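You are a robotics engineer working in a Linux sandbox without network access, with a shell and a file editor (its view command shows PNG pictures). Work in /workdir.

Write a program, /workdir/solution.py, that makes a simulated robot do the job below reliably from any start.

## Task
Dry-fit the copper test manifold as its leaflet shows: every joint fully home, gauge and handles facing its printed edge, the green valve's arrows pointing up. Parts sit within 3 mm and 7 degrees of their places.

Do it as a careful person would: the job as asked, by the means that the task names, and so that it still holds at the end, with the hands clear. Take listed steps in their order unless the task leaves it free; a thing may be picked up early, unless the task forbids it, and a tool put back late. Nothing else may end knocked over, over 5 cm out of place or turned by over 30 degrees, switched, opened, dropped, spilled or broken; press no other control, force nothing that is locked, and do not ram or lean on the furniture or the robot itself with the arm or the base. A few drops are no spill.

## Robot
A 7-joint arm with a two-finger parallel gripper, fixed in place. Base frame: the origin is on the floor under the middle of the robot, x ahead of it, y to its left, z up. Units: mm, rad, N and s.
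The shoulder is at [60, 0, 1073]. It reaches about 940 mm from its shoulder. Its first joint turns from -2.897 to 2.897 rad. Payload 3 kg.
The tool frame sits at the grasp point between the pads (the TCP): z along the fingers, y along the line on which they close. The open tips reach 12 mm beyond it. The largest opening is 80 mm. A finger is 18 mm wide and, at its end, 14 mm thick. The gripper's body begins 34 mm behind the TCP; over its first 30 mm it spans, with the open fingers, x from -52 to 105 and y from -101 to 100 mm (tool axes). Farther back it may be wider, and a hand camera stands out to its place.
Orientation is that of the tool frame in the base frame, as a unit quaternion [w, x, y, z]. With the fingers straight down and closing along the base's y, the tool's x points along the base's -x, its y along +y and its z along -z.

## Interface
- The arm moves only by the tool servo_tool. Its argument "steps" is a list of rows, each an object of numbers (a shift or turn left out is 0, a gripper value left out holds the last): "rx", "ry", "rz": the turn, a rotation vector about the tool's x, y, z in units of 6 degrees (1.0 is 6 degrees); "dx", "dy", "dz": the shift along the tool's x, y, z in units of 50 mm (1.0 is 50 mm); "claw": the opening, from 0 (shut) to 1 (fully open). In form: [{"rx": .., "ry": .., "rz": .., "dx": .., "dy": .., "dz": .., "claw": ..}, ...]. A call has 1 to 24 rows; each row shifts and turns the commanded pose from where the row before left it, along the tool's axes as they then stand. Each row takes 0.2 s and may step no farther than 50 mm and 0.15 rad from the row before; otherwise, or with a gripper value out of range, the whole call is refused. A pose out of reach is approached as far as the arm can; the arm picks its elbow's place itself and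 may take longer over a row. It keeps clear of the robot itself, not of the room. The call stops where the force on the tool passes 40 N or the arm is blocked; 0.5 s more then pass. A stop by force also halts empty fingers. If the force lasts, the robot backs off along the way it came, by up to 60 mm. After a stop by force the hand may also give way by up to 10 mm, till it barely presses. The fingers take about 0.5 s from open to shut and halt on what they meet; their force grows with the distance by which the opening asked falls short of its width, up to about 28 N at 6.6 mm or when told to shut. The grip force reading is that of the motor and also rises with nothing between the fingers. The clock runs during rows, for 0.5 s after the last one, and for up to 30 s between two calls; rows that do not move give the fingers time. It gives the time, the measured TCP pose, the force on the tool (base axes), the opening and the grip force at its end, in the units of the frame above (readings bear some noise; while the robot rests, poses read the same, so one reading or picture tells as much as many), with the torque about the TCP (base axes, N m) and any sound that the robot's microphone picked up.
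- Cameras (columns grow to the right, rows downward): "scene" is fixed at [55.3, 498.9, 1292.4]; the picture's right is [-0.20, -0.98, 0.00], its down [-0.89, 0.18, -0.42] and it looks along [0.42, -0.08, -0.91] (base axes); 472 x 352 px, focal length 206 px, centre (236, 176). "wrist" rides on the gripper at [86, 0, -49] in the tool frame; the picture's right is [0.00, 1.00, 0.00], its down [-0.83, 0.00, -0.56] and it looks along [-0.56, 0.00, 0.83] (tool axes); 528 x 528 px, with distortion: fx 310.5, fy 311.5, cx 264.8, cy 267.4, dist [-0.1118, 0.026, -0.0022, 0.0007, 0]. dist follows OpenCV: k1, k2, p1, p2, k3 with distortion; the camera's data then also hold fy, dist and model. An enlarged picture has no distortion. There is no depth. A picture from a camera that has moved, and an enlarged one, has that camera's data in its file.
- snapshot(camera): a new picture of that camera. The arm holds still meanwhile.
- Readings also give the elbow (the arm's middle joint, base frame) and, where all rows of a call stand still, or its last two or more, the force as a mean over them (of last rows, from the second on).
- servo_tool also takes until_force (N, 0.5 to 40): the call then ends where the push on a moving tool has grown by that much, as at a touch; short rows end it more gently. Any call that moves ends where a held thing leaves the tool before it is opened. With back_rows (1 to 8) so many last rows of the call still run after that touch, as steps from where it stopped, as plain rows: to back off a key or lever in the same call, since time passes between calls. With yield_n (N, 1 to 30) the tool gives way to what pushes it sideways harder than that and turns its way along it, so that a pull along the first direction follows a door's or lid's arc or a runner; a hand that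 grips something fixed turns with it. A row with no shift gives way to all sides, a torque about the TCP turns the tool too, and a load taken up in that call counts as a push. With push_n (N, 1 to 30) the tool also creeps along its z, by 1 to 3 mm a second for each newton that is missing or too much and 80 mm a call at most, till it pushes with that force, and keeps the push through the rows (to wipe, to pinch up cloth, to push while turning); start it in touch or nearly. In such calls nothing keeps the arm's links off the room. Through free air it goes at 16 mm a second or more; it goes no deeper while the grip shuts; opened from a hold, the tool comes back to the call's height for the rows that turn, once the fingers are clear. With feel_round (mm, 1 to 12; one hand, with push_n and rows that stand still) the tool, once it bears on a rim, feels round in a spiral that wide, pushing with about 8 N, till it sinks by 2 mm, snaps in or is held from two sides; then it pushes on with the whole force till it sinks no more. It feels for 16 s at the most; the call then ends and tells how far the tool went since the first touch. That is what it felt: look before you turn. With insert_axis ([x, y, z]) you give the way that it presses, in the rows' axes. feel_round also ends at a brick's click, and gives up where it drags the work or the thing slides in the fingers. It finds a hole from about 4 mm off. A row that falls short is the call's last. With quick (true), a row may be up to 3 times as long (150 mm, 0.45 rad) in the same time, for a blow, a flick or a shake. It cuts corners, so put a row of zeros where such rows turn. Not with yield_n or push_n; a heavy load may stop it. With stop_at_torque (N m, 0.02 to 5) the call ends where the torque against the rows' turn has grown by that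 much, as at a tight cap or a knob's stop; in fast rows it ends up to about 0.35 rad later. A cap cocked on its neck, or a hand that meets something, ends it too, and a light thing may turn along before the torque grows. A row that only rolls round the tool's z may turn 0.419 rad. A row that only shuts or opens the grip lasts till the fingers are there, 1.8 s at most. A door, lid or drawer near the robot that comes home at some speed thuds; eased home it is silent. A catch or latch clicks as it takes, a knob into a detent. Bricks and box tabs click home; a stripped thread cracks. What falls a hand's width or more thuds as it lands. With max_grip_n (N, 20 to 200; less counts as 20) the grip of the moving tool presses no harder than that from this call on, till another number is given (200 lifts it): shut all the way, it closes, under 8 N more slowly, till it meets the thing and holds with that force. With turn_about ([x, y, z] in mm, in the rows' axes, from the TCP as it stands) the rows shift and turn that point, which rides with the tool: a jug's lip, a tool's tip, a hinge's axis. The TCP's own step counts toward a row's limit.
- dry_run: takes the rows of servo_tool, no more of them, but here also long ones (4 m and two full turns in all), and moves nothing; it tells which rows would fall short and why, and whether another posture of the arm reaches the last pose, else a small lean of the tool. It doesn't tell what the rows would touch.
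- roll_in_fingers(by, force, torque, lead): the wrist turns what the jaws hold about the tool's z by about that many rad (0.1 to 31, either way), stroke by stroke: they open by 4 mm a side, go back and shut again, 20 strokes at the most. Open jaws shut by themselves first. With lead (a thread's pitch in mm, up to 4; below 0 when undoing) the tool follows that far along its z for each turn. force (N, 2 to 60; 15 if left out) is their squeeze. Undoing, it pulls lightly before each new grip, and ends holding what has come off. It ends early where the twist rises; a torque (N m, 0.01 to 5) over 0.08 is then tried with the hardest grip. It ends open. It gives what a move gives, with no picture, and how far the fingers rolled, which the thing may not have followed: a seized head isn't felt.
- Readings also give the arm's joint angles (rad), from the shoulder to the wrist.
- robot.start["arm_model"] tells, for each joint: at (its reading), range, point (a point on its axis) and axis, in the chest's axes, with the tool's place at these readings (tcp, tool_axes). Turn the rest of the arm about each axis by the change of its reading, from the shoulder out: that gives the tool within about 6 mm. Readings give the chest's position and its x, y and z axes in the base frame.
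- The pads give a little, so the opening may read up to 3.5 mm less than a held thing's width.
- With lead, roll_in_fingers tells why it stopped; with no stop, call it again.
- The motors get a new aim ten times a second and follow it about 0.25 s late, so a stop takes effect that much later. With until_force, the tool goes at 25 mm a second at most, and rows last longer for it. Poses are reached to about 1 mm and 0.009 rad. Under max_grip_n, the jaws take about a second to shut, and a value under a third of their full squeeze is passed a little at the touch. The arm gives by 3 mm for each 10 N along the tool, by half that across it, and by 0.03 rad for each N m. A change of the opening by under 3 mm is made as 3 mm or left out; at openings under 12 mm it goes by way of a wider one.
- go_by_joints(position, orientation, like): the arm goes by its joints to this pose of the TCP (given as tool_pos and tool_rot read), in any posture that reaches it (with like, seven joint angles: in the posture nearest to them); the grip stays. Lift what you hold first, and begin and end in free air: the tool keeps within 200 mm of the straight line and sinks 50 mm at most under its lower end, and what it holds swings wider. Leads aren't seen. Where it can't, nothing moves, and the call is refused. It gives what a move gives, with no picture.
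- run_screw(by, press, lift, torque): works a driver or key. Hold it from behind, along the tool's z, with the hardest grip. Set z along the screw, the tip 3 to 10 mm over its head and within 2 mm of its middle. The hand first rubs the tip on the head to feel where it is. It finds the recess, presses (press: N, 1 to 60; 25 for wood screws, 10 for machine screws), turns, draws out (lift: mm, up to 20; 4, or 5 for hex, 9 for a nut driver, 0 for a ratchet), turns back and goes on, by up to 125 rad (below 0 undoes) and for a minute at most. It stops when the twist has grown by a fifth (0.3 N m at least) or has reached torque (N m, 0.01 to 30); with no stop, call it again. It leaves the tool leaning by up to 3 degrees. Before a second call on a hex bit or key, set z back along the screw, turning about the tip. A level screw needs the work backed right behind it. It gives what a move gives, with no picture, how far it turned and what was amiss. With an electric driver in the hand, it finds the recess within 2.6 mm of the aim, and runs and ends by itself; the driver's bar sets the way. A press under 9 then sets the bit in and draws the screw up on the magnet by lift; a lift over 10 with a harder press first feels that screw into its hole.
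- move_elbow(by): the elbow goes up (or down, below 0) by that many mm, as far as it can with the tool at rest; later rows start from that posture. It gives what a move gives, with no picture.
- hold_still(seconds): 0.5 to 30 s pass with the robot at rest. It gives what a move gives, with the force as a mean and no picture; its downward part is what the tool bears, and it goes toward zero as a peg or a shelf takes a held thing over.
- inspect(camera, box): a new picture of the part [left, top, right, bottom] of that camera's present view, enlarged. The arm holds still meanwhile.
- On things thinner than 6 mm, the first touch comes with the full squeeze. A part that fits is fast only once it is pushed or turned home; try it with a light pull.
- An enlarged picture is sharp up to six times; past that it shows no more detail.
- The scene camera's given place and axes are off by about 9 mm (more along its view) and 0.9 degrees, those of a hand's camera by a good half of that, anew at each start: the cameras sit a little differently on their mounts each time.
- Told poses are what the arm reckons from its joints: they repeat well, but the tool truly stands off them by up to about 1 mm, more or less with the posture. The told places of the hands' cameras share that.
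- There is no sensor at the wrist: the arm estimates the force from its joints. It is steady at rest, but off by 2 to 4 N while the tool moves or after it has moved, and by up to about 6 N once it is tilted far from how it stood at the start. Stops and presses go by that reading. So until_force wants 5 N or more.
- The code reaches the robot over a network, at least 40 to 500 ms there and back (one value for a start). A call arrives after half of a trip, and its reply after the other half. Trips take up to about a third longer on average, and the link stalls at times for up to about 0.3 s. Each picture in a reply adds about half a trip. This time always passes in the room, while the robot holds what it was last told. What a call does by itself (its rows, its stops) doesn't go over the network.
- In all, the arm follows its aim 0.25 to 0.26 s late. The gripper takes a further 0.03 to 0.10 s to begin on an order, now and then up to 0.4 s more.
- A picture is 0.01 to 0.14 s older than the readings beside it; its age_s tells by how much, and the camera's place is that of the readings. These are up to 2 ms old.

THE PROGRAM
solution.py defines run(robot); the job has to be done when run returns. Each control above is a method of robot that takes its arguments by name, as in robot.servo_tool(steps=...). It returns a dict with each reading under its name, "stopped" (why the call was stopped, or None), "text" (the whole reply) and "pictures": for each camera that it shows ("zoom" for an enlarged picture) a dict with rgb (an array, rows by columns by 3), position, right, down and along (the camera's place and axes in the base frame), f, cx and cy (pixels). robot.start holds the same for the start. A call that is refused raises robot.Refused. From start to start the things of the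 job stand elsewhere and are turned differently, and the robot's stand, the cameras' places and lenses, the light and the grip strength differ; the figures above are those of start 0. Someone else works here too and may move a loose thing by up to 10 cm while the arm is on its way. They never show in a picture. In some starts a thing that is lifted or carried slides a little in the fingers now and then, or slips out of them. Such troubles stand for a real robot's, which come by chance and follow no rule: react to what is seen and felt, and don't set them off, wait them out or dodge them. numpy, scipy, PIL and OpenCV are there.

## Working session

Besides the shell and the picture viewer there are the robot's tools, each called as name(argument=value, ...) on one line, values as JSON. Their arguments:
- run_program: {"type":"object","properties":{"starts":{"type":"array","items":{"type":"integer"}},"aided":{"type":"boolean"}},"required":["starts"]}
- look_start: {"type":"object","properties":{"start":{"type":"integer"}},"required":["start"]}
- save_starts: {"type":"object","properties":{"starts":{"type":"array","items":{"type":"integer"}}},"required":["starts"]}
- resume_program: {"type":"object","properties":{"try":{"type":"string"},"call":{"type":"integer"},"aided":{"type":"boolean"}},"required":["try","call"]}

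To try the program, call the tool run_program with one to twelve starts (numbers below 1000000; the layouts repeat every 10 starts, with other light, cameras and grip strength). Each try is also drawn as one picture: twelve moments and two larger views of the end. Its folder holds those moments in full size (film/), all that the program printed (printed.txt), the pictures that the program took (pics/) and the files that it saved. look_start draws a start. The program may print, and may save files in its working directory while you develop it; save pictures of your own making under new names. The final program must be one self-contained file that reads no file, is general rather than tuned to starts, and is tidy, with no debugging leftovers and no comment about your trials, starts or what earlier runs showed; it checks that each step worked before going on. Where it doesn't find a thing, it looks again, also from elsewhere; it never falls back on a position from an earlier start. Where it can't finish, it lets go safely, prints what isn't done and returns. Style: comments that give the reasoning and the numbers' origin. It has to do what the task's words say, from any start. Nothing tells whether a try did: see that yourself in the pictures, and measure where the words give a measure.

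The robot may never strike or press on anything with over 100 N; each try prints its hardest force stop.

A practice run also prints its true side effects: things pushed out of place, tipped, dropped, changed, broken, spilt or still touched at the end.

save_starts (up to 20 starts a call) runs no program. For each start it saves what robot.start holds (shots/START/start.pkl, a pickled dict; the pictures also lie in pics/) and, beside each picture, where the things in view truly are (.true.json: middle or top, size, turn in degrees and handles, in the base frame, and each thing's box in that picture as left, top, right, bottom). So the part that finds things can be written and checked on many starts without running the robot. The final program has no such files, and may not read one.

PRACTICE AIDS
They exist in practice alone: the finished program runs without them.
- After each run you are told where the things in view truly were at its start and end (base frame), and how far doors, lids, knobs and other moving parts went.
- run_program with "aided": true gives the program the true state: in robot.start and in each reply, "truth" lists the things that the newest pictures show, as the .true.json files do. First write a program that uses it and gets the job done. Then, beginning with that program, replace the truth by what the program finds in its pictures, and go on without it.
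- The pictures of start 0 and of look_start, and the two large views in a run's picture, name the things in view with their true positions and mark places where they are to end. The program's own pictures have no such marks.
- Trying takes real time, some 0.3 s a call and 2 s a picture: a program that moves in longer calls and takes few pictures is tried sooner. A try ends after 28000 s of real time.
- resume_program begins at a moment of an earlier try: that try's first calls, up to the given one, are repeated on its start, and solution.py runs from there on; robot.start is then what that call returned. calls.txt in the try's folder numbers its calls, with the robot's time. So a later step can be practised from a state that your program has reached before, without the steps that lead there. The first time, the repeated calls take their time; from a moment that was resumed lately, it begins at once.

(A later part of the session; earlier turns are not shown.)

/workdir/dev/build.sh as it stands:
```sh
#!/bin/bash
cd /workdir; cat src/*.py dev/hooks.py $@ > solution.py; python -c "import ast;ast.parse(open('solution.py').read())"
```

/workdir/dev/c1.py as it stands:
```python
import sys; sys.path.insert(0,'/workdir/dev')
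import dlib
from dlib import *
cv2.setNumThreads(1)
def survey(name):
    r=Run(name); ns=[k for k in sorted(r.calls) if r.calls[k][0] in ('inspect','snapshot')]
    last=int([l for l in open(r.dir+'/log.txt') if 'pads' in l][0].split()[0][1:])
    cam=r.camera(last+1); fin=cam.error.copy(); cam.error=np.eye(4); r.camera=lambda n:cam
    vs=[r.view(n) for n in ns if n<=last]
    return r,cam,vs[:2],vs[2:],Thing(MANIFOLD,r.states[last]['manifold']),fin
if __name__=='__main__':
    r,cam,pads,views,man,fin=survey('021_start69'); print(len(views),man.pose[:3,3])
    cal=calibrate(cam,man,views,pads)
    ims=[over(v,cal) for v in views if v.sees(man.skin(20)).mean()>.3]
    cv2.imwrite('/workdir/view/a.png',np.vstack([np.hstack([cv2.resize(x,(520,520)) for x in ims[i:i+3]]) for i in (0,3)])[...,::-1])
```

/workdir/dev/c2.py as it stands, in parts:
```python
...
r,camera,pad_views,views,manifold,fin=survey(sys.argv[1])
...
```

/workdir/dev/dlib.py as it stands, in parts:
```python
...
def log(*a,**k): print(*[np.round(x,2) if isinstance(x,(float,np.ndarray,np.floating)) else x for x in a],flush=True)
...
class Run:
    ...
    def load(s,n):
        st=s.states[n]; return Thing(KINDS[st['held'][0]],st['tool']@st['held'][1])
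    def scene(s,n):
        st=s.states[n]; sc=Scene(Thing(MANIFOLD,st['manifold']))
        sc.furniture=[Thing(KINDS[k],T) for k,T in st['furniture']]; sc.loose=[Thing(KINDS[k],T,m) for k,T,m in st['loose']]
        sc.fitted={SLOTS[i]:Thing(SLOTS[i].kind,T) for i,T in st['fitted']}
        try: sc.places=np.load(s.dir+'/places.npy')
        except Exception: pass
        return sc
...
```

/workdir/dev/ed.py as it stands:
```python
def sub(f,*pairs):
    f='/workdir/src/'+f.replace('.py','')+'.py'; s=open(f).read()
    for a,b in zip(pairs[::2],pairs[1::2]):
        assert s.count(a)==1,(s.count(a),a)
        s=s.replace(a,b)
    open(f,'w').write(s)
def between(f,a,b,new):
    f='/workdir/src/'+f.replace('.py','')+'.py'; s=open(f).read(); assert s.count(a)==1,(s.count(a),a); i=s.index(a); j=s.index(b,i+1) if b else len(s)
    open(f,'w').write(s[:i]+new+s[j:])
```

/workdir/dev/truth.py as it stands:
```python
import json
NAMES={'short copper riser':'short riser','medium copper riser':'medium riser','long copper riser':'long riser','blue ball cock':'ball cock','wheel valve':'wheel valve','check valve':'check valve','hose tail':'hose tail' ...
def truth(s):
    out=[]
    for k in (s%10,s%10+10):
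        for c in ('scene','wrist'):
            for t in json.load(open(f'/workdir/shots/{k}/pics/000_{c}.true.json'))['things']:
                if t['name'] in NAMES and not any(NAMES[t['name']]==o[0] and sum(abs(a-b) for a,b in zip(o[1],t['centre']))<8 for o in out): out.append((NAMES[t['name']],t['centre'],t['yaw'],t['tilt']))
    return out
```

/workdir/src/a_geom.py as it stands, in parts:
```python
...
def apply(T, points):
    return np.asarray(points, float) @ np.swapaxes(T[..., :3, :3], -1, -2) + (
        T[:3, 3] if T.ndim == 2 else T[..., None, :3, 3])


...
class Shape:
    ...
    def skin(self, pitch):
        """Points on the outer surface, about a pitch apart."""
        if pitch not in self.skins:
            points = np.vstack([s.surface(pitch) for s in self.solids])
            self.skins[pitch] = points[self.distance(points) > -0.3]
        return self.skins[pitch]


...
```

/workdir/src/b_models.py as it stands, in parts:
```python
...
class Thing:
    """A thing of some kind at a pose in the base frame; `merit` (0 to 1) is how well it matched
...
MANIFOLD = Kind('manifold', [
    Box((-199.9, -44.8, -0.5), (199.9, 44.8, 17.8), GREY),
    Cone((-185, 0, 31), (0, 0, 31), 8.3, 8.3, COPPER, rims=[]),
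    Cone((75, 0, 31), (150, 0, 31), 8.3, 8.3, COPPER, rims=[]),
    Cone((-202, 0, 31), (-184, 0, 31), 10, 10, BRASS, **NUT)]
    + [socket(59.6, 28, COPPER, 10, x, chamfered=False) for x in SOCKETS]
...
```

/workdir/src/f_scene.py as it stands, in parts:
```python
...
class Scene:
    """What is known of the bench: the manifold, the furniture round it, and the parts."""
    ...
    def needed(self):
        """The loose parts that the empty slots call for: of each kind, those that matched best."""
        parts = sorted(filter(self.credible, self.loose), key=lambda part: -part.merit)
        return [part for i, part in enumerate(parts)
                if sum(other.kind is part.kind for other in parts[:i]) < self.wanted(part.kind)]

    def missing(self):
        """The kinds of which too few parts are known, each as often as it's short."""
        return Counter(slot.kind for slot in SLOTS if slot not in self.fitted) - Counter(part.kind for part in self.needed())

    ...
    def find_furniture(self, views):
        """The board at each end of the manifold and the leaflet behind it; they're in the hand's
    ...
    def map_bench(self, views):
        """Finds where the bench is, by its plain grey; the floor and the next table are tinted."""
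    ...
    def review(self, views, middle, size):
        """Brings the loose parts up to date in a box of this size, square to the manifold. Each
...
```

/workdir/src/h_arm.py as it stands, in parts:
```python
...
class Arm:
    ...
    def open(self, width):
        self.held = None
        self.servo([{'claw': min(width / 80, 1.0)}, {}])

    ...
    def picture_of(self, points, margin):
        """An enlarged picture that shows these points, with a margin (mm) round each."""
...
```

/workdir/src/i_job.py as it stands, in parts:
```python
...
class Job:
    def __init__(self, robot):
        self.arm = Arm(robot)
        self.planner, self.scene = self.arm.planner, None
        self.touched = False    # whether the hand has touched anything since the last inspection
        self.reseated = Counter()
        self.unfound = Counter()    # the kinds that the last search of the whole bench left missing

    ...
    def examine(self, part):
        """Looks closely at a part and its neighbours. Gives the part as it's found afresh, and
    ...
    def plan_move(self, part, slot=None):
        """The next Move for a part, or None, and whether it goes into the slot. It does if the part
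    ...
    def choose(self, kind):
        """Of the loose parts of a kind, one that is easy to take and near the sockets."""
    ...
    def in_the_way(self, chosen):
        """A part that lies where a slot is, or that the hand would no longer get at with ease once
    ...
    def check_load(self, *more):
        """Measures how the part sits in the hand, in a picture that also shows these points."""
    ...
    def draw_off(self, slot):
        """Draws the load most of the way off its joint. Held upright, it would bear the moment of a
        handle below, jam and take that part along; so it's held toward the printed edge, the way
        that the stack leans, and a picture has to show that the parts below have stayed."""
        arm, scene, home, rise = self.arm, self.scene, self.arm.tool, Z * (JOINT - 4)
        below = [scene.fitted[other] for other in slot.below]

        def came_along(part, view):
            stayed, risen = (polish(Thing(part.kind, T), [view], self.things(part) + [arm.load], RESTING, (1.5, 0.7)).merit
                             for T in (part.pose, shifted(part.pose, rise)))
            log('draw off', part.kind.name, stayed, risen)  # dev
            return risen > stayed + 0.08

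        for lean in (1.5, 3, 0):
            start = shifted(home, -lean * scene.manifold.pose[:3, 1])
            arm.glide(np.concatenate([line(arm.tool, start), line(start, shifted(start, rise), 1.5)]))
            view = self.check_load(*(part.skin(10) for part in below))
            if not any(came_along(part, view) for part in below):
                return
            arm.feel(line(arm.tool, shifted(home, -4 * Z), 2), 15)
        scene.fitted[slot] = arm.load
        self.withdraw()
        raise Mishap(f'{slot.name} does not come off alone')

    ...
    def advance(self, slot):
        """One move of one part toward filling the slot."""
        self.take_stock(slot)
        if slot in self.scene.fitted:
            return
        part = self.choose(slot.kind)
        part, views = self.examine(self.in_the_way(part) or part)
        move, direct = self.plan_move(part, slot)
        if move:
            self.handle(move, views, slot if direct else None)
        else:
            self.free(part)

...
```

```bash
cd /workdir; sed -n 1,75p runs/025_start67/log.txt | cut -c1-200
```

```text
[0 380s] ===== the short riser over socket 3 982.70
[8 389s] examine short riser [-94. -31.  44.] ((short riser [-93. -31.  44.] 0.77 (((short 476 0.77)) 2.00 0.87) T:[-0.7  0.7  0.4] yaw - tilt 0/0))
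[8 416s] aside hose tail the hose tail over socket 2
[12 426s]    options (162.67 168.67) (0.69 0.65)
[12 426s] verify the hose tail over socket 2 [ 1.29 -3.28  0.25] [-0.37 -0.42] 0.00 0.69 0.81 T:[0.5 0.3 0.4] yaw - tilt 2/1 T:[-3.  -0.8  0.7] yaw - tilt 2/0
[12 427s] move False 0.62 22.00 0 [ 6. -0. 29.] lean (11 11)
[14 429s] pick [ 0.01 -1.14  0.03] 0.71 0.79 0.97 0.83 T:[0.4 1.5 0.4] yaw - tilt 2/4
[18 431s] grip 22.00 22.00 [-0.7   0.22 -0.51]
[20 434s] load [-1.31  0.1  -0.69] [ 0.47 -7.42 -0.06] 0.72 0.85
[20 434s]     T:[ 0.3  0.5 -0.4] yaw - tilt 2/4
[20 435s] draw off wheel valve 0.77 0.30
[24 439s] load [ 0.08 -0.02  0.29] [ 0.15  1.18 -0.  ] 0.92 0.92
[24 439s]     T:[0.2 0.6 0.3] yaw - tilt 3/1
[26 441s] put [-0.52  0.18  0.92]
[29 443s] ===== the wheel valve over socket 2 1062.20
[34 447s]    options (1068.99 1063.92) (0.76 0.75)
[34 447s] verify the wheel valve over socket 2 [ 0.56 -1.03  0.15] [-0.03 -2.15] -0.57 0.76 0.65 T:[1.  0.5 0.4] yaw -0.4 tilt 2/2 T:[-1.1  0.2 -0.3] yaw -1.0 tilt 2/0
[34 447s] ===== the hose tail over socket 2 1070.20
[41 457s] examine hose tail [  40. -161.   26.] ((hose tail [  41. -161.   25.] 0.76 (((hose  334 0.76) (hose  169 0.29)) 2.00 0.81) T:[-0.4  0.8  0.7] yaw - tilt 0/0))
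[41 457s] move True 0.57 22.00 0 [-0. -0. 30.] lean (0 0)
[45 460s] pick [0.03 0.03 0.08] 0.81 0.92 1.00 0.86 T:[-0.4  0.8  0.6] yaw - tilt 0/0
[49 462s] grip 21.40 22.00 [-0.29  0.5   0.41]
[55 467s] load [-1.19  0.05 -0.08] [ 0.07 -0.2   0.  ] 0.92 0.92
[55 467s]     T:[-1.2  0.1  0.4] yaw - tilt 0/0
[55 467s] joint [0.49 0.67] 0.78 [-75.14  -2.29]
[57 469s] load [-0.32 -0.    0.19] [ 0.02  0.46 -0.  ] 0.92 0.92
[57 469s]     T:[-0.9 -0.3  0.6] yaw - tilt 0/0
[57 469s] joint [0.82 0.6 ] 0.74 [-75.08  -1.97]
[60 472s] touch -0.43 (-2.10 -0.90 3.60)
[64 475s] ===== the hose tail over socket 2 1121.80
[68 478s]    options (134.05 205.13) (0.61 0.87)
[68 478s] verify the hose tail over socket 2 [-0.12 -3.39  0.32] [ 0.52 -0.99] 0.00 0.87 0.84 T:[0.8 0.3 0.4] yaw - tilt 2/1 T:[-3.   0.2  0.7] yaw - tilt 2/0
[68 478s] ===== the short riser over socket 3 1127.80
[75 484s] examine short riser [-93. -31.  44.] ((short riser [-94. -31.  44.] 0.75 (((short 488 0.75)) 2.00 0.86) T:[-0.7  0.6  0.3] yaw - tilt 0/180))
[75 509s] aside hose tail the hose tail over socket 2
[79 518s]    options (210.83 190.46) (0.90 0.80)
[79 519s] verify the hose tail over socket 2 [-0.06 -2.66  0.06] [-0.04 -1.4 ] 0.00 0.90 0.91 T:[0.3 0.1 0.6] yaw - tilt 2/1 T:[-3.   0.2  0.7] yaw - tilt 2/0
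[79 519s] move False 0.60 22.00 0 [-0. -0. 30.] lean (1 0)
[81 521s] pick [ 0.07 -0.3   0.08] 0.89 0.93 0.77 0.92 T:[0.2 0.4 0.5] yaw - tilt 2/2
[85 523s] grip 20.80 22.00 [-0.17 -0.29 -0.43]
[87 527s] load [-7.39  0.19 -2.17] [  0.32 -19.25   0.05] 0.62 0.82
[87 527s]     T:[-0.4 -8.5 -1.7] yaw - tilt 3/19
[87 527s] draw off wheel valve 0.24 0.76
[90 532s] load [1.32 0.   2.34] [0.3  9.17 0.09] 0.71 0.78
[90 532s]     T:[-0.5 -6.1  2.2] yaw - tilt 3/10
[90 532s] draw off wheel valve 0.49 0.30
[94 537s] load [ 2.44  0.07 -1.08] [ 0.38 10.37  0.07] 0.74 0.94
[94 537s]     T:[ 1.4 -2.2  1.5] yaw - tilt 10/10
[94 537s] MISHAP the hose tail has swivelled in the fingers, so its place is chosen anew
[94 537s] ===== the wheel valve over socket 2 1200.50
[96 541s] load [ 0.55 -0.03 -0.23] [0.03 0.43 0.01] 0.92 0.92
[96 541s]     T:[-2.5 -0.   1.4] yaw - tilt 1/1
[98 543s] put [ 0.16  0.16 -0.74]
[101 544s] ===== the wheel valve over socket 2 1215.20
[105 548s]    options (1157.81 1183.36) (0.80 0.81)
[105 548s] verify the wheel valve over socket 2 [ 0.15 -0.33  0.2 ] [-0.15 -1.95] 3.09 0.80 0.61 T:[0.2 0.6 0.3] yaw -0.1 tilt 2/2 T:[-1.1 -0.8 -0.3] yaw 3.0 tilt 2/0
[105 548s] ===== the hose tail over socket 2 1221.80
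[109 557s] examine hose tail [  60. -150.   24.] ((hose tail [  60. -151.   25.] 0.84 (((hose  375 0.87) (hose  227 0.26)) 2.00 0.81) T:[-0.8 -0.2  0.5] yaw - tilt 0/1))
[109 557s] move True 0.54 22.00 0 [-0. -0. 30.] lean (1 0)
[111 559s] pick [-0.01 -0.45  0.41] 0.84 0.87 1.00 0.86 T:[-0.8  0.2  0.1] yaw - tilt 0/0
[115 562s] grip 22.00 22.00 [ 0.37 -0.4   0.07]
[120 566s] load [-0.9   0.04  0.32] [ 0.07 -0.25 -0.  ] 0.91 0.91
[120 566s]     T:[-0.6  0.2  0.2] yaw - tilt 0/0
[120 566s] joint [-0.4   0.26] 0.77 [-75.26  -2.31]
[122 568s] load [-0.31 -0.03  0.18] [-0.02  0.51  0.  ] 0.91 0.91
[122 568s]     T:[-0.7  0.1  0.4] yaw - tilt 1/1
[122 568s] joint [0.06 0.3 ] 0.73 [-75.31  -1.87]
[125 572s] touch -0.07 (-1.90 -0.30 0.90)
[129 574s] ===== the hose tail over socket 2 1266.10
[133 577s]    options (145.12 152.70) (0.70 0.69)
[133 577s] verify the hose tail over socket 2 [ 3.03 -3.37  0.19] [-4.02  0.11] 0.00 0.69 0.80 T:[0.3 1.5 0.5] yaw - tilt 2/4 T:[-3.   0.2  0.7] yaw - tilt 2/0
[133 577s] ===== the short riser over socket 3 1272.00
[140 584s] examine short riser [-94. -31.  44.] ((short riser [-94. -31.  44.] 0.75 (((short 465 0.75)) 2.00 0.86) T:[-0.7  0.5  0.3] yaw - tilt 0/0))
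[140 609s] aside hose tail the hose tail over socket 2
[144 618s]    options (138.53 160.18) (0.64 0.69)
```

```bash
cd /workdir; grep -E "draw off" runs/025_start67/log.txt | cut -c1-100 | tr '\n' ';'; echo; cat dev/lean.py | head -20; cd dev; cat > t.py <<'EOF'
from dlib import *
r=Run('025_start67'); T={}
with open(r.dir+'/truth.pkl','rb') as h:
    while True:
        try: n,t=pickle.load(h); T[n]=t['things'] if isinstance(t,dict) else t
        except EOFError: break
ns=[int(l.split()[0][1:]) for l in open(r.dir+'/log.txt') if 'draw off' in l]
for n in ns: print(n,[(t['name'][:5],t['centre'],t['tilt']) for t in T[n] if t['name'] in('wheel valve','hose tail') or t['name'].startswith('medium') and abs(t['centre'][1]-295)<10], r.states[n]['tool'][:3,:3].round(1)[:,1])
EOF
python t.py
```

```text
[20 435s] draw off wheel valve 0.77 0.30;[87 527s] draw off wheel valve 0.24 0.76;[90 532s] draw off wheel valve 0.49 0.30;[152 627s] draw off wheel valve 0.74 0.29;[210 721s] draw off wheel valve 0.75 0.31;[274 811s] draw off wheel valve 0.81 0.39;[343 896s] draw off wheel valve 0.70 0.47;[408 986s] draw off wheel valve 0.19 0.60;[411 992s] draw off wheel valve 0.29 0.23;[497 1103s] draw off wheel valve 0.82 0.32;[561 1195s] draw off wheel valve 0.21 0.58;[564 1202s] draw off wheel valve 0.50 0.30;[644 1310s] draw off wheel valve 0.76 0.21;[707 1395s] draw off wheel valve 0.25 0.35;[710 1401s] draw off wheel valve 0.67 0.22;[802 1509s] draw off wheel valve 0.24 0.73;[805 1515s] draw off wheel valve 0.45 0.38;[874 1614s] draw off wheel valve 0.29 0.28;
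import os,sys; sys.path.insert(0,'/workdir/dev')
from dlib import *
from truth import NAMES
def truths(r):
    out=[]
    with open(r.dir+'/truth.pkl','rb') as h:
        while True:
            try: out.append(pickle.load(h))
            except EOFError: return out
if __name__=='__main__':
  for name in sys.argv[2:]:
    r=Run(name); T=truths(r); M=r.states[max(r.states)]['manifold']
    print(name,M[:3,3],np.degrees(heading(M[:3,0])))
    if sys.argv[1]=='k': print(T[-1][1]); break
    for slot in SLOTS:
        nom=Thing(slot.kind,M@slot.pose); last=None; s=''
        for n,tt in T:
            tt=tt['things'] if isinstance(tt,dict) else tt
            for t in tt:
                if NAMES.get(t['name'])==slot.kind.name and np.linalg.norm(nom.centre-t['centre'])<8:
20 [('mediu', [659.0, 295.0, 810.0], 2), ('wheel', [634.0, 295.0, 856.0], 3), ('hose ', [655.0, 295.0, 906.0], 2)] [-1.   0.2 -0. ]
87 [('mediu', [660.0, 295.0, 810.0], 1), ('wheel', [635.0, 295.0, 869.0], 3), ('hose ', [656.0, 296.0, 905.0], 3)] [-1.  0. -0.]
90 [('mediu', [659.0, 295.0, 810.0], 2), ('wheel', [634.0, 293.0, 856.0], 3), ('hose ', [654.0, 295.0, 902.0], 3)] [-1.  0. -0.]
152 [('mediu', [660.0, 295.0, 810.0], 1), ('wheel', [635.0, 294.0, 856.0], 2), ('hose ', [657.0, 296.0, 906.0], 3)] [0.6 0.8 0. ]
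210 [('mediu', [659.0, 295.0, 810.0], 1), ('wheel', [635.0, 294.0, 856.0], 2), ('hose ', [656.0, 296.0, 905.0], 2)] [-1.   0.1 -0. ]
274 [('mediu', [659.0, 295.0, 810.0], 1), ('wheel', [635.0, 295.0, 856.0], 2), ('hose ', [656.0, 295.0, 906.0], 2)] [-0.8  0.7 -0. ]
343 [('mediu', [659.0, 295.0, 810.0], 1), ('wheel', [635.0, 294.0, 856.0], 2), ('hose ', [656.0, 295.0, 905.0], 2)] [0.7 0.7 0. ]
408 [('mediu', [660.0, 295.0, 810.0], 1), ('wheel', [634.0, 294.0, 869.0], 3), ('hose ', [656.0, 295.0, 905.0], 2)] [-1.  -0.2 -0. ]
411 [('mediu', [659.0, 295.0, 810.0], 2), ('wheel', [633.0, 294.0, 860.0], 4), ('hose ', [654.0, 295.0, 902.0], 2)] [-1.  -0.2 -0. ]
497 [('mediu', [659.0, 295.0, 810.0], 1), ('wheel', [635.0, 296.0, 856.0], 2), ('hose ', [657.0, 296.0, 905.0], 2)] [0.8 0.6 0.1]
561 [('mediu', [659.0, 295.0, 815.0], 1), ('wheel', [634.0, 295.0, 869.0], 3), ('hose ', [655.0, 296.0, 905.0], 3)] [ 0.1  1.  -0. ]
564 [('mediu', [659.0, 295.0, 810.0], 2), ('wheel', [634.0, 293.0, 856.0], 3), ('hose ', [655.0, 295.0, 903.0], 3)] [ 0.1  1.  -0. ]
644 [('mediu', [659.0, 295.0, 810.0], 1), ('wheel', [635.0, 295.0, 856.0], 2), ('hose ', [656.0, 295.0, 906.0], 2)] [-1.  -0.1 -0. ]
707 [('mediu', [659.0, 296.0, 818.0], 1), ('wheel', [634.0, 299.0, 871.0], 3), ('hose ', [656.0, 297.0, 907.0], 3)] [-0.9 -0.4 -0.1]
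710 [('mediu', [659.0, 295.0, 810.0], 2), ('wheel', [634.0, 296.0, 856.0], 3), ('hose ', [655.0, 295.0, 902.0], 3)] [-0.9 -0.4 -0.1]
802 [('mediu', [659.0, 295.0, 810.0], 1), ('wheel', [634.0, 297.0, 869.0], 3), ('hose ', [655.0, 295.0, 905.0], 3)] [-1.   0.3 -0. ]
805 [('mediu', [659.0, 295.0, 810.0], 2), ('wheel', [633.0, 297.0, 856.0], 4), ('hose ', [654.0, 296.0, 902.0], 2)] [-1.   0.3 -0. ]
874 [('mediu', [659.0, 295.0, 810.0], 1), ('wheel', [634.0, 296.0, 862.0], 3), ('hose ', [656.0, 295.0, 906.0], 3)] [-0.8 -0.5 -0. ]
```

```bash
cd /workdir/dev; cat > e1.py <<'EOF'
from ed import *
sub('i_job', """        part = self.choose(slot.kind)
        part, views = self.examine(self.in_the_way(part) or part)
        move, direct = self.plan_move(part, slot)
""", """        # A part that is being freed comes first, or else what was taken off for it would be put back.
        part = self.trapped
        if part not in self.scene.loose:
            part = self.choose(slot.kind)
            part = self.in_the_way(part) or part
        part, views = self.examine(part)
        move, direct = self.plan_move(part, slot)
        self.trapped = None if move else part
""",
"""        self.unfound = Counter() """, """        self.trapped = None     # a part that the hand couldn't get at
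        self.unfound = Counter() """,
"""        \"\"\"Draws the load most of the way off its joint. Held upright, it would bear the moment of a
        handle below, jam and take that part along; so it's held toward the printed edge, the way
        that the stack leans, and a picture has to show that the parts below have stayed.\"\"\"
""", """        \"\"\"Draws the load most of the way off its joint. It may jam there and take the part below along.
        A side force of some 15 N, the way that the stack leans, binds the lower joints harder by
        their longer levers; a picture then has to show that they have stayed.\"\"\"
""",
"for lean in (1.5, 3, 0):", "for lean in (2.5, 3.5, 3.5):",
"""            view = self.check_load(*(part.skin(10) for part in below))
""", """            view = arm.picture_of(np.vstack([arm.load.skin(10), *(part.skin(10) for part in below)]), 12)
""")
EOF
python e1.py; grep -n "^JOINT" ../src/*.py; python mkresume.py 024_start67 464
```

```text
../src/b_models.py:9:JOINT = 18.0        # how deep every pipe goes into its socket
```

resume_program(try="024_start67", call=464, aided=true)

```text
start 67: the program ran to its end; ended at 1546 s after 276 calls; force stops 0; side effects: none; picture: runs/026_start67/film.png
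truly, at the start (base frame, mm): short copper riser middle [536.0, 628.0, 755.0], turned -76.0 degrees; blue ball cock middle [567.0, 28.0, 760.0], turned 8.0 degrees; short copper riser middle [435.0, 545.0, 755.0], turned 12.0 degrees; manifold gauge middle [506.0, -65.0, 788.0], turned 91.0 degrees; medium copper riser middle [695.0, 480.0, 785.0], turned -90.0 degrees; wheel valve middle [745.0, 55.0, 757.0], turned 13.0 degrees; hose tail middle [545.0, 426.0, 755.0], turned 143.0 degrees; medium copper riser middle [695.0, 535.0, 785.0], turned -90.0 degrees; check valve middle [721.0, 154.0, 759.0], turned -31.0 degrees; short copper riser middle [676.0, 324.0, 774.0], turned 38.0 degrees; return bend middle [447.0, 308.0, 763.0], turned 167.0 degrees; long copper riser middle [695.0, 590.0, 821.0], turned -90.0 degrees; short copper riser middle [628.0, 314.0, 774.0], turned 178.0 degrees; blue ball cock middle [428.0, 144.0, 760.0], turned 72.0 degrees; short copper riser middle [749.0, 547.0, 755.0], turned 165.0 degrees; air silencer middle [513.0, -152.0, 773.0], turned 112.0 degrees
truly, at the end (base frame, mm): short copper riser middle [659.0, 370.0, 871.0], turned 67.0 degrees; blue ball cock middle [651.0, 370.0, 834.0], turned -89.0 degrees; short copper riser middle [660.0, 70.0, 797.0], turned 154.0 degrees; manifold gauge middle [659.0, 370.0, 918.0], turned -90.0 degrees; medium copper riser middle [659.0, 295.0, 810.0], turned 17.0 degrees; wheel valve middle [635.0, 295.0, 856.0], turned -90.0 degrees; hose tail middle [657.0, 295.0, 892.0], turned 151.0 degrees; medium copper riser middle [660.0, 220.0, 809.0], turned -53.0 degrees; check valve middle [660.0, 220.0, 858.0], turned -1.0 degrees; short copper riser middle [660.0, 370.0,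 797.0], turned 56.0 degrees; return bend middle [660.0, 183.0, 934.0], turned -90.0 degrees; long copper riser middle [660.0, 145.0, 845.0], turned -73.0 degrees; short copper riser middle [660.0, 220.0, 894.0], turned 171.0 degrees; blue ball cock middle [650.0, 70.0, 834.0], turned -90.0 degrees; short copper riser middle [659.0, 71.0, 871.0], turned 30.0 degrees; air silencer middle [658.0, 71.0, 903.0], turned 130.0 degrees
The manifold is dry-fitted and checked.
fitted 16 calls 276 real 317 cpu 94
```

```bash
cd /workdir; bash dev/build.sh; cp -r src dev/bak/src_026
```

```text
(no output)
```

run_program(starts=[77,73,78,80,81,82], aided=true)

```text
start 77: the program crashed; ended at 85 s after 46 calls; force stops 0; side effects: none; picture: runs/027_start77/film.png
truly, at the start (base frame, mm): short copper riser middle [536.0, 628.0, 755.0], turned -76.0 degrees; blue ball cock middle [567.0, 28.0, 760.0], turned 8.0 degrees; short copper riser middle [435.0, 545.0, 755.0], turned 12.0 degrees; manifold gauge middle [506.0, -66.0, 788.0], turned 91.0 degrees; medium copper riser middle [695.0, 480.0, 785.0], turned -90.0 degrees; wheel valve middle [745.0, 55.0, 757.0], turned 13.0 degrees; hose tail middle [545.0, 426.0, 755.0], turned 143.0 degrees; medium copper riser middle [695.0, 535.0, 785.0], turned -90.0 degrees; check valve middle [721.0, 154.0, 759.0], turned -31.0 degrees; short copper riser middle [676.0, 324.0, 774.0], turned 37.0 degrees; return bend middle [447.0, 308.0, 763.0], turned 167.0 degrees; long copper riser middle [695.0, 590.0, 821.0], turned -90.0 degrees; short copper riser middle [628.0, 314.0, 774.0], turned 178.0 degrees; blue ball cock middle [428.0, 144.0, 760.0], turned 72.0 degrees; short copper riser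 middle [749.0, 547.0, 755.0], turned 165.0 degrees; air silencer middle [513.0, -152.0, 773.0], turned 112.0 degrees
truly, at the end (base frame, mm): short copper riser middle [536.0, 628.0, 755.0], turned -76.0 degrees; blue ball cock middle [567.0, 28.0, 760.0], turned 8.0 degrees; short copper riser middle [435.0, 545.0, 755.0], turned 12.0 degrees; manifold gauge middle [506.0, -66.0, 788.0], turned 91.0 degrees; medium copper riser middle [695.0, 480.0, 785.0], turned -90.0 degrees; wheel valve middle [745.0, 55.0, 757.0], turned 13.0 degrees; hose tail middle [545.0, 426.0, 755.0], turned 143.0 degrees; medium copper riser middle [695.0, 535.0, 785.0], turned -90.0 degrees; check valve middle [721.0, 154.0, 759.0], turned -31.0 degrees; short copper riser middle [676.0, 324.0, 774.0], turned 37.0 degrees; return bend middle [447.0, 308.0, 763.0], turned 167.0 degrees; long copper riser middle [695.0, 590.0, 821.0], turned -90.0 degrees; short copper riser middle [628.0, 314.0, 774.0], turned 178.0 degrees; blue ball cock middle [428.0, 144.0, 760.0], turned 72.0 degrees; short copper riser middle [749.0, 547.0, 755.0], turned 165.0 degrees; air silencer middle [513.0, -152.0, 773.0], turned 112.0 degrees
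Traceback (most recent call last):
  File "solution.py", line 2616, in run
    step()
    ~~~~^^
  File "solution.py", line 2614, in <lambda>
    for step in (lambda: (job.get_bearings(), job.build()), job.stand_clear):
                          ~~~~~~~~~~~~~~~~^^
  File "solution.py", line 2033, in get_bearings
    scene.review(views, apply(scene.manifold.pose, (-40, -40, 55)), (1100, 560, 100))
    ~~~~~~~~~~~~^^^^^^^^^^^^^^^^^^^^^^^^^^^^^^^^^^^^^^^^^^^^^^^^^^^^^^^^^^^^^^^^^^^^^
  File "solution.py", line 1425, in review
    found = self.identify(seed, colour, views)
  File "solution.py", line 1392, in identify
    odds = [score * t.merit * (1 if t.kind in self.missing() else 0.85) for score, t in zip(scores, things)]
                                              ~~~~~~~~~~~~^^
  File "solution.py", line 1288, in missing
    return Counter(slot.kind for slot in SLOTS if slot not in self.fitted) - Counter(part.kind for part in self.needed())
                                                                                                           ~~~~~~~~~~~^^
  File "solution.py", line 1282, in needed
    parts = sorted(filter(self.credible, self.loose), key=lambda part: -part.merit)
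  File "solution.py", line 1278, in credible
    return part.merit > 0.58 or self.remoteness(part.centre) < 75
                                ~~~~~~~~~~~~~~~^^^^^^^^^^^^^
  File "solution.py", line 1274, in remoteness
    return np.linalg.norm((self.places - point)[:, :2], axis=1).min()
           ~~~~~~~~~~~~~~~~~~~~~~~~~~~~~~~~~~~~~~~~~~~~~~~~~~~~~~~~^^
ValueError: zero-size array to reduction operation minimum which has no identity

start 73: the program crashed; ended at 92 s after 46 calls; force stops 0; side effects: none; picture: runs/027_start73/film.png
truly, at the start (base frame, mm): blue ball cock middle [464.0, 105.0, 760.0], turned 128.0 degrees; short copper riser middle [516.0, 585.0, 755.0], turned -134.0 degrees; manifold gauge middle [677.0, -32.0, 770.0], turned 105.0 degrees; medium copper riser middle [646.0, 422.0, 785.0], turned -79.0 degrees; wheel valve middle [637.0, -114.0, 765.0], turned -62.0 degrees; hose tail middle [428.0, 573.0, 740.0], turned 17.0 degrees; medium copper riser middle [636.0, 476.0, 785.0], turned -79.0 degrees; check valve middle [608.0, -256.0, 759.0], turned -3.0 degrees; short copper riser middle [381.0, 298.0, 755.0], turned 74.0 degrees; return bend middle [559.0, 139.0, 774.0], turned 70.0 degrees; long copper riser middle [626.0, 530.0, 821.0], turned -79.0 degrees; short copper riser middle [680.0, 284.0, 755.0], turned -157.0 degrees; blue ball cock middle [732.0, -247.0, 760.0], turned 17.0 degrees; short copper riser middle [680.0, 582.0, 755.0], turned -34.0 degrees; air silencer middle [650.0, 116.0, 774.0], turned 85.0 degrees; fittings board middle [509.0, -138.0, 747.0], turned -87.0 degrees
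truly, at the end (base frame, mm): short copper riser middle [667.0, 527.0, 755.0], turned 35.0 degrees; blue ball cock middle [464.0, 105.0, 760.0], turned 128.0 degrees; short copper riser middle [516.0, 585.0, 755.0], turned -134.0 degrees; manifold gauge middle [677.0, -32.0, 770.0], turned 105.0 degrees; medium copper riser middle [646.0, 422.0, 785.0], turned -79.0 degrees; wheel valve middle [637.0, -114.0, 765.0], turned -62.0 degrees; hose tail middle [428.0, 573.0, 740.0], turned 17.0 degrees; medium copper riser middle [636.0, 476.0, 785.0], turned -79.0 degrees; check valve middle [608.0, -256.0, 759.0], turned -3.0 degrees; short copper riser middle [381.0, 298.0, 755.0], turned 74.0 degrees; return bend middle [559.0, 139.0, 774.0], turned 70.0 degrees; long copper riser middle [626.0, 530.0, 821.0], turned -79.0 degrees; short copper riser middle [680.0, 284.0, 755.0], turned -157.0 degrees; blue ball cock middle [732.0, -247.0, 760.0], turned 17.0 degrees; short copper riser middle [680.0, 582.0, 755.0], turned -34.0 degrees; air silencer middle [650.0, 116.0, 774.0], turned 85.0 degrees
Traceback (most recent call last):
  File "solution.py", line 2616, in run
    step()
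    ~~~~^^
  File "solution.py", line 2614, in <lambda>
    for step in (lambda: (job.get_bearings(), job.build()), job.stand_clear):
                          ~~~~~~~~~~~~~~~~^^
  File "solution.py", line 2033, in get_bearings
    scene.review(views, apply(scene.manifold.pose, (-40, -40, 55)), (1100, 560, 100))
    ~~~~~~~~~~~~^^^^^^^^^^^^^^^^^^^^^^^^^^^^^^^^^^^^^^^^^^^^^^^^^^^^^^^^^^^^^^^^^^^^^
  File "solution.py", line 1425, in review
    found = self.identify(seed, colour, views)
  File "solution.py", line 1392, in identify
    odds = [score * t.merit * (1 if t.kind in self.missing() else 0.85) for score, t in zip(scores, things)]
                                              ~~~~~~~~~~~~^^
  File "solution.py", line 1288, in missing
    return Counter(slot.kind for slot in SLOTS if slot not in self.fitted) - Counter(part.kind for part in self.needed())
                                                                                                           ~~~~~~~~~~~^^
  File "solution.py", line 1282, in needed
    parts = sorted(filter(self.credible, self.loose), key=lambda part: -part.merit)
  File "solution.py", line 1278, in credible
    return part.merit > 0.58 or self.remoteness(part.centre) < 75
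                                ~~~~~~~~~~~~~~~^^^^^^^^^^^^^
  File "solution.py", line 1274, in remoteness
    return np.linalg.norm((self.places - point)[:, :2], axis=1).min()
           ~~~~~~~~~~~~~~~~~~~~~~~~~~~~~~~~~~~~~~~~~~~~~~~~~~~~~~~~^^
ValueError: zero-size array to reduction operation minimum which has no identity

start 78: the program crashed; ended at 100 s after 45 calls; force stops 0; side effects: none; picture: runs/027_start78/film.png
truly, at the start (base frame, mm): short copper riser middle [742.0, 381.0, 755.0], turned -142.0 degrees; blue ball cock middle [538.0, -258.0, 778.0], turned 99.0 degrees; short copper riser middle [704.0, 348.0, 755.0], turned -133.0 degrees; manifold gauge middle [499.0, -32.0, 770.0], turned -155.0 degrees; medium copper riser middle [645.0, 380.0, 785.0], turned -90.0 degrees; wheel valve middle [697.0, -159.0, 775.0], turned -83.0 degrees; hose tail middle [410.0, 201.0, 755.0], turned -166.0 degrees; medium copper riser middle [645.0, 435.0, 785.0], turned -90.0 degrees; check valve middle [631.0, -320.0, 743.0], turned -152.0 degrees; short copper riser middle [375.0, 286.0, 755.0], turned 49.0 degrees; return bend middle [456.0, 272.0, 763.0], turned -137.0 degrees; long copper riser middle [645.0, 490.0, 821.0], turned -90.0 degrees; short copper riser middle [485.0, 534.0, 755.0], turned -52.0 degrees; blue ball cock middle [364.0, -154.0, 760.0], turned 48.0 degrees; short copper riser middle [528.0, 549.0, 738.0], turned 0.0 degrees; air silencer middle [435.0, -332.0, 755.0], turned 4.0 degrees
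truly, at the end (base frame, mm): short copper riser middle [742.0, 381.0, 755.0], turned -142.0 degrees; short copper riser middle [704.0, 348.0, 755.0], turned -133.0 degrees; manifold gauge middle [499.0, -32.0, 770.0], turned -155.0 degrees; medium copper riser middle [645.0, 380.0, 785.0], turned -90.0 degrees; wheel valve middle [697.0, -159.0, 775.0], turned -83.0 degrees; hose tail middle [410.0, 201.0, 755.0], turned -166.0 degrees; medium copper riser middle [645.0, 435.0, 785.0], turned -90.0 degrees; short copper riser middle [375.0, 286.0, 755.0], turned 49.0 degrees; return bend middle [456.0, 272.0, 763.0], turned -137.0 degrees; long copper riser middle [645.0, 490.0, 821.0], turned -90.0 degrees; short copper riser middle [485.0, 534.0, 755.0], turned -52.0 degrees; short copper riser middle [528.0, 549.0, 738.0], turned 0.0 degrees; pipe board middle [550.0, 435.0, 747.0], turned -90.0 degrees; stud cap middle [560.0, 786.0, 755.0], turned -90.0 degrees; stud cap middle [615.0, 786.0, 755.0], turned -90.0 degrees; wheel nut middle [505.0, 786.0, 754.0], turned -90.0 degrees
Traceback (most recent call last):
  File "solution.py", line 2616, in run
    step()
    ~~~~^^
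  File "solution.py", line 2614, in <lambda>
    for step in (lambda: (job.get_bearings(), job.build()), job.stand_clear):
                          ~~~~~~~~~~~~~~~~^^
  File "solution.py", line 2033, in get_bearings
    scene.review(views, apply(scene.manifold.pose, (-40, -40, 55)), (1100, 560, 100))
    ~~~~~~~~~~~~^^^^^^^^^^^^^^^^^^^^^^^^^^^^^^^^^^^^^^^^^^^^^^^^^^^^^^^^^^^^^^^^^^^^^
  File "solution.py", line 1425, in review
    found = self.identify(seed, colour, views)
  File "solution.py", line 1392, in identify
    odds = [score * t.merit * (1 if t.kind in self.missing() else 0.85) for score, t in zip(scores, things)]
                                              ~~~~~~~~~~~~^^
  File "solution.py", line 1288, in missing
    return Counter(slot.kind for slot in SLOTS if slot not in self.fitted) - Counter(part.kind for part in self.needed())
                                                                                                           ~~~~~~~~~~~^^
  File "solution.py", line 1282, in needed
    parts = sorted(filter(self.credible, self.loose), key=lambda part: -part.merit)
  File "solution.py", line 1278, in credible
    return part.merit > 0.58 or self.remoteness(part.centre) < 75
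                                ~~~~~~~~~~~~~~~^^^^^^^^^^^^^
  File "solution.py", line 1274, in remoteness
    return np.linalg.norm((self.places - point)[:, :2], axis=1).min()
           ~~~~~~~~~~~~~~~~~~~~~~~~~~~~~~~~~~~~~~~~~~~~~~~~~~~~~~~~^^
ValueError: zero-size array to reduction operation minimum which has no identity

start 80: the program crashed; ended at 95 s after 44 calls; force stops 0; side effects: none; picture: runs/027_start80/film.png
truly, at the start (base frame, mm): short copper riser middle [125.0, 733.0, 755.0], turned -76.0 degrees; blue ball cock middle [597.0, -49.0, 760.0], turned -141.0 degrees; short copper riser middle [140.0, 356.0, 755.0], turned 77.0 degrees; manifold gauge middle [782.0, 120.0, 770.0], turned 87.0 degrees; medium copper riser middle [293.0, 619.0, 785.0], turned -45.0 degrees; wheel valve middle [433.0, 174.0, 757.0], turned -76.0 degrees; hose tail middle [211.0, 758.0, 755.0], turned -104.0 degrees; medium copper riser middle [255.0, 658.0, 785.0], turned -45.0 degrees; check valve middle [542.0, 443.0, 759.0], turned -122.0 degrees; short copper riser middle [217.0, 445.0, 755.0], turned -137.0 degrees; return bend middle [233.0, 332.0, 763.0], turned 113.0 degrees; long copper riser middle [216.0, 697.0, 821.0], turned -45.0 degrees; short copper riser middle [136.0, 425.0, 755.0], turned -162.0 degrees; blue ball cock middle [313.0, 229.0, 760.0], turned -171.0 degrees; short copper riser middle [157.0, 601.0, 773.0], turned 0.0 degrees; air silencer middle [535.0, 234.0, 741.0], turned 6.0 degrees
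truly, at the end (base frame, mm): short copper riser middle [125.0, 733.0, 755.0], turned -76.0 degrees; blue ball cock middle [597.0, -49.0, 760.0], turned -141.0 degrees; manifold gauge middle [782.0, 120.0, 770.0], turned 87.0 degrees; medium copper riser middle [293.0, 619.0, 785.0], turned -45.0 degrees; wheel valve middle [433.0, 174.0, 757.0], turned -76.0 degrees; hose tail middle [211.0, 758.0, 755.0], turned -104.0 degrees; medium copper riser middle [255.0, 658.0, 785.0], turned -45.0 degrees; check valve middle [542.0, 443.0, 759.0], turned -122.0 degrees; short copper riser middle [217.0, 445.0, 755.0], turned -137.0 degrees; return bend middle [233.0, 332.0, 763.0], turned 113.0 degrees; long copper riser middle [216.0, 697.0, 821.0], turned -45.0 degrees; short copper riser middle [136.0, 425.0, 755.0], turned -162.0 degrees; blue ball cock middle [313.0, 229.0, 760.0], turned -171.0 degrees; short copper riser middle [157.0, 601.0, 773.0], turned 0.0 degrees; air silencer middle [535.0, 234.0, 741.0], turned 6.0 degrees; pipe board middle [187.0, 590.0, 747.0], turned -45.0 degrees
Traceback (most recent call last):
  File "solution.py", line 2616, in run
    step()
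    ~~~~^^
  File "solution.py", line 2614, in <lambda>
    for step in (lambda: (job.get_bearings(), job.build()), job.stand_clear):
                          ~~~~~~~~~~~~~~~~^^
  File "solution.py", line 2033, in get_bearings
    scene.review(views, apply(scene.manifold.pose, (-40, -40, 55)), (1100, 560, 100))
    ~~~~~~~~~~~~^^^^^^^^^^^^^^^^^^^^^^^^^^^^^^^^^^^^^^^^^^^^^^^^^^^^^^^^^^^^^^^^^^^^^
  File "solution.py", line 1425, in review
    found = self.identify(seed, colour, views)
  File "solution.py", line 1392, in identify
    odds = [score * t.merit * (1 if t.kind in self.missing() else 0.85) for score, t in zip(scores, things)]
                                              ~~~~~~~~~~~~^^
  File "solution.py", line 1288, in missing
    return Counter(slot.kind for slot in SLOTS if slot not in self.fitted) - Counter(part.kind for part in self.needed())
                                                                                                           ~~~~~~~~~~~^^
  File "solution.py", line 1282, in needed
    parts = sorted(filter(self.credible, self.loose), key=lambda part: -part.merit)
  File "solution.py", line 1278, in credible
    return part.merit > 0.58 or self.remoteness(part.centre) < 75
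                                ~~~~~~~~~~~~~~~^^^^^^^^^^^^^
  File "solution.py", line 1274, in remoteness
    return np.linalg.norm((self.places - point)[:, :2], axis=1).min()
           ~~~~~~~~~~~~~~~~~~~~~~~~~~~~~~~~~~~~~~~~~~~~~~~~~~~~~~~~^^
ValueError: zero-size array to reduction operation minimum which has no identity

start 81: the program crashed; ended at 138 s after 55 calls; force stops 0; side effects: none; picture: runs/027_start81/film.png
truly, at the start (base frame, mm): short copper riser middle [66.0, 592.0, 738.0], turned -135.0 degrees; blue ball cock middle [267.0, 544.0, 779.0], turned 162.0 degrees; short copper riser middle [225.0, 615.0, 774.0], turned -116.0 degrees; manifold gauge middle [473.0, 483.0, 770.0], turned 178.0 degrees; medium copper riser middle [152.0, 760.0, 785.0], turned -45.0 degrees; wheel valve middle [344.0, 342.0, 757.0], turned 163.0 degrees; hose tail middle [78.0, 545.0, 755.0], turned -53.0 degrees; medium copper riser middle [113.0, 799.0, 785.0], turned -45.0 degrees; check valve middle [649.0, 296.0, 777.0], turned 132.0 degrees; short copper riser middle [238.0, 734.0, 755.0], turned 47.0 degrees; return bend middle [-56.0, 817.0, 763.0], turned 81.0 degrees; long copper riser middle [74.0, 838.0, 821.0], turned -45.0 degrees; short copper riser middle [257.0, 704.0, 755.0], turned 28.0 degrees; blue ball cock middle [539.0, 137.0, 742.0], turned 39.0 degrees; short copper riser middle [36.0, 684.0, 773.0], turned 4.0 degrees; air silencer middle [535.0, 497.0, 755.0], turned 31.0 degrees
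truly, at the end (base frame, mm): short copper riser middle [66.0, 592.0, 738.0], turned -135.0 degrees; blue ball cock middle [267.0, 544.0, 779.0], turned 162.0 degrees; short copper riser middle [225.0, 615.0, 774.0], turned -116.0 degrees; manifold gauge middle [473.0, 483.0, 770.0], turned 178.0 degrees; medium copper riser middle [152.0, 760.0, 785.0], turned -45.0 degrees; wheel valve middle [344.0, 342.0, 757.0], turned 163.0 degrees; hose tail middle [78.0, 545.0, 755.0], turned -53.0 degrees; medium copper riser middle [113.0, 799.0, 785.0], turned -45.0 degrees; check valve middle [649.0, 296.0, 777.0], turned 132.0 degrees; short copper riser middle [238.0, 734.0, 755.0], turned 47.0 degrees; return bend middle [-56.0, 817.0, 763.0], turned 81.0 degrees; long copper riser middle [74.0, 838.0, 821.0], turned -45.0 degrees; short copper riser middle [257.0, 704.0, 755.0], turned 28.0 degrees; blue ball cock middle [539.0, 137.0, 742.0], turned 39.0 degrees; short copper riser middle [36.0, 684.0, 773.0], turned 4.0 degrees; air silencer middle [535.0, 497.0, 755.0], turned 31.0 degrees
Traceback (most recent call last):
  File "solution.py", line 2616, in run
    step()
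    ~~~~^^
  File "solution.py", line 2614, in <lambda>
    for step in (lambda: (job.get_bearings(), job.build()), job.stand_clear):
                          ~~~~~~~~~~~~~~~~^^
  File "solution.py", line 2033, in get_bearings
    scene.review(views, apply(scene.manifold.pose, (-40, -40, 55)), (1100, 560, 100))
    ~~~~~~~~~~~~^^^^^^^^^^^^^^^^^^^^^^^^^^^^^^^^^^^^^^^^^^^^^^^^^^^^^^^^^^^^^^^^^^^^^
  File "solution.py", line 1425, in review
    found = self.identify(seed, colour, views)
  File "solution.py", line 1392, in identify
    odds = [score * t.merit * (1 if t.kind in self.missing() else 0.85) for score, t in zip(scores, things)]
                                              ~~~~~~~~~~~~^^
  File "solution.py", line 1288, in missing
    return Counter(slot.kind for slot in SLOTS if slot not in self.fitted) - Counter(part.kind for part in self.needed())
                                                                                                           ~~~~~~~~~~~^^
  File "solution.py", line 1282, in needed
    parts = sorted(filter(self.credible, self.loose), key=lambda part: -part.merit)
  File "solution.py", line 1278, in credible
    return part.merit > 0.58 or self.remoteness(part.centre) < 75
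                                ~~~~~~~~~~~~~~~^^^^^^^^^^^^^
  File "solution.py", line 1274, in remoteness
    return np.linalg.norm((self.places - point)[:, :2], axis=1).min()
           ~~~~~~~~~~~~~~~~~~~~~~~~~~~~~~~~~~~~~~~~~~~~~~~~~~~~~~~~^^
ValueError: zero-size array to reduction operation minimum which has no identity

start 82: the program crashed; ended at 87 s after 45 calls; force stops 0; side effects: none; picture: runs/027_start82/film.png
truly, at the start (base frame, mm): short copper riser middle [392.0, 9.0, 755.0], turned -14.0 degrees; blue ball cock middle [632.0, -172.0, 760.0], turned 94.0 degrees; short copper riser middle [686.0, 300.0, 755.0], turned -128.0 degrees; manifold gauge middle [420.0, -317.0, 788.0], turned -22.0 degrees; medium copper riser middle [606.0, 325.0, 785.0], turned -90.0 degrees; wheel valve middle [383.0, -408.0, 757.0], turned -88.0 degrees; hose tail middle [588.0, 20.0, 774.0], turned -98.0 degrees; medium copper riser middle [606.0, 380.0, 785.0], turned -90.0 degrees; check valve middle [381.0, -203.0, 759.0], turned -118.0 degrees; short copper riser middle [573.0, 473.0, 755.0], turned -72.0 degrees; return bend middle [455.0, 132.0, 763.0], turned -106.0 degrees; long copper riser middle [607.0, 435.0, 821.0], turned -90.0 degrees; short copper riser middle [640.0, 263.0, 755.0], turned -30.0 degrees; blue ball cock middle [693.0, -332.0, 760.0], turned 57.0 degrees; short copper riser middle [520.0, 404.0, 773.0], turned 77.0 degrees; air silencer middle [539.0, -257.0, 773.0], turned 93.0 degrees
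truly, at the end (base frame, mm): short copper riser middle [392.0, 9.0, 755.0], turned -14.0 degrees; blue ball cock middle [632.0, -172.0, 760.0], turned 94.0 degrees; short copper riser middle [686.0, 300.0, 755.0], turned -128.0 degrees; manifold gauge middle [420.0, -317.0, 788.0], turned -22.0 degrees; medium copper riser middle [606.0, 325.0, 785.0], turned -90.0 degrees; wheel valve middle [383.0, -408.0, 757.0], turned -88.0 degrees; hose tail middle [588.0, 20.0, 774.0], turned -98.0 degrees; medium copper riser middle [606.0, 380.0, 785.0], turned -90.0 degrees; check valve middle [381.0, -203.0, 759.0], turned -118.0 degrees; short copper riser middle [573.0, 473.0, 755.0], turned -72.0 degrees; return bend middle [455.0, 132.0, 763.0], turned -106.0 degrees; long copper riser middle [607.0, 435.0, 821.0], turned -90.0 degrees; short copper riser middle [640.0, 263.0, 755.0], turned -30.0 degrees; blue ball cock middle [693.0, -332.0, 760.0], turned 57.0 degrees; short copper riser middle [520.0, 404.0, 773.0], turned 77.0 degrees; air silencer middle [539.0, -257.0, 773.0], turned 93.0 degrees
Traceback (most recent call last):
  File "solution.py", line 2616, in run
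    step()
    ~~~~^^
  File "solution.py", line 2614, in <lambda>
    for step in (lambda: (job.get_bearings(), job.build()), job.stand_clear):
                          ~~~~~~~~~~~~~~~~^^
  File "solution.py", line 2033, in get_bearings
    scene.review(views, apply(scene.manifold.pose, (-40, -40, 55)), (1100, 560, 100))
    ~~~~~~~~~~~~^^^^^^^^^^^^^^^^^^^^^^^^^^^^^^^^^^^^^^^^^^^^^^^^^^^^^^^^^^^^^^^^^^^^^
  File "solution.py", line 1425, in review
    found = self.identify(seed, colour, views)
  File "solution.py", line 1392, in identify
    odds = [score * t.merit * (1 if t.kind in self.missing() else 0.85) for score, t in zip(scores, things)]
                                              ~~~~~~~~~~~~^^
  File "solution.py", line 1288, in missing
    return Counter(slot.kind for slot in SLOTS if slot not in self.fitted) - Counter(part.kind for part in self.needed())
                                                                                                           ~~~~~~~~~~~^^
  File "solution.py", line 1282, in needed
    parts = sorted(filter(self.credible, self.loose), key=lambda part: -part.merit)
  File "solution.py", line 1278, in credible
    return part.merit > 0.58 or self.remoteness(part.centre) < 75
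                                ~~~~~~~~~~~~~~~^^^^^^^^^^^^^
  File "solution.py", line 1274, in remoteness
    return np.linalg.norm((self.places - point)[:, :2], axis=1).min()
           ~~~~~~~~~~~~~~~~~~~~~~~~~~~~~~~~~~~~~~~~~~~~~~~~~~~~~~~~^^
ValueError: zero-size array to reduction operation minimum which has no identity
```

```bash
cd /workdir/dev; cat > e1.py <<'EOF'
from ed import *
sub('f_scene', "axis=1).min()\n\n    def credible", "axis=1).min(initial=np.inf)\n\n    def credible")
EOF
python e1.py; cat > f2.py <<'EOF'
from c1 import *
for name in sys.argv[1:]:
    r,cam,pads,views,man,fin=survey(name); cam.error=fin
    n=int([l for l in open(r.dir+'/log.txt') if 'furniture' in l][0].split()[0][1:])
    sc=Scene(Thing(MANIFOLD,r.states[n+1]['manifold'])); t=time.time()
    sc.find_furniture(views); sc.review(views, apply(sc.manifold.pose, (-40, -40, 55)), (1100, 560, 100)); sc.map_bench(views)
    print(name,time.time()-t,len(sc.loose),len(sc.needed()),{k.name:v for k,v in sc.missing().items()})
EOF
export OMP_NUM_THREADS=1 OPENBLAS_NUM_THREADS=1; (python f2.py 024_start72 024_start67 > /tmp/a.txt 2>&1 &  python f2.py 024_start64 024_start69 > /tmp/b.txt 2>&1; wait); cat /tmp/a.txt /tmp/b.txt | cut -c1-300; bash build.sh
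```

```text
024_start72 47.43151640892029 16 16 {}
024_start67 43.67387795448303 16 16 {}
024_start64 43.727092266082764 16 16 {}
024_start69 42.45431303977966 17 16 {}
```

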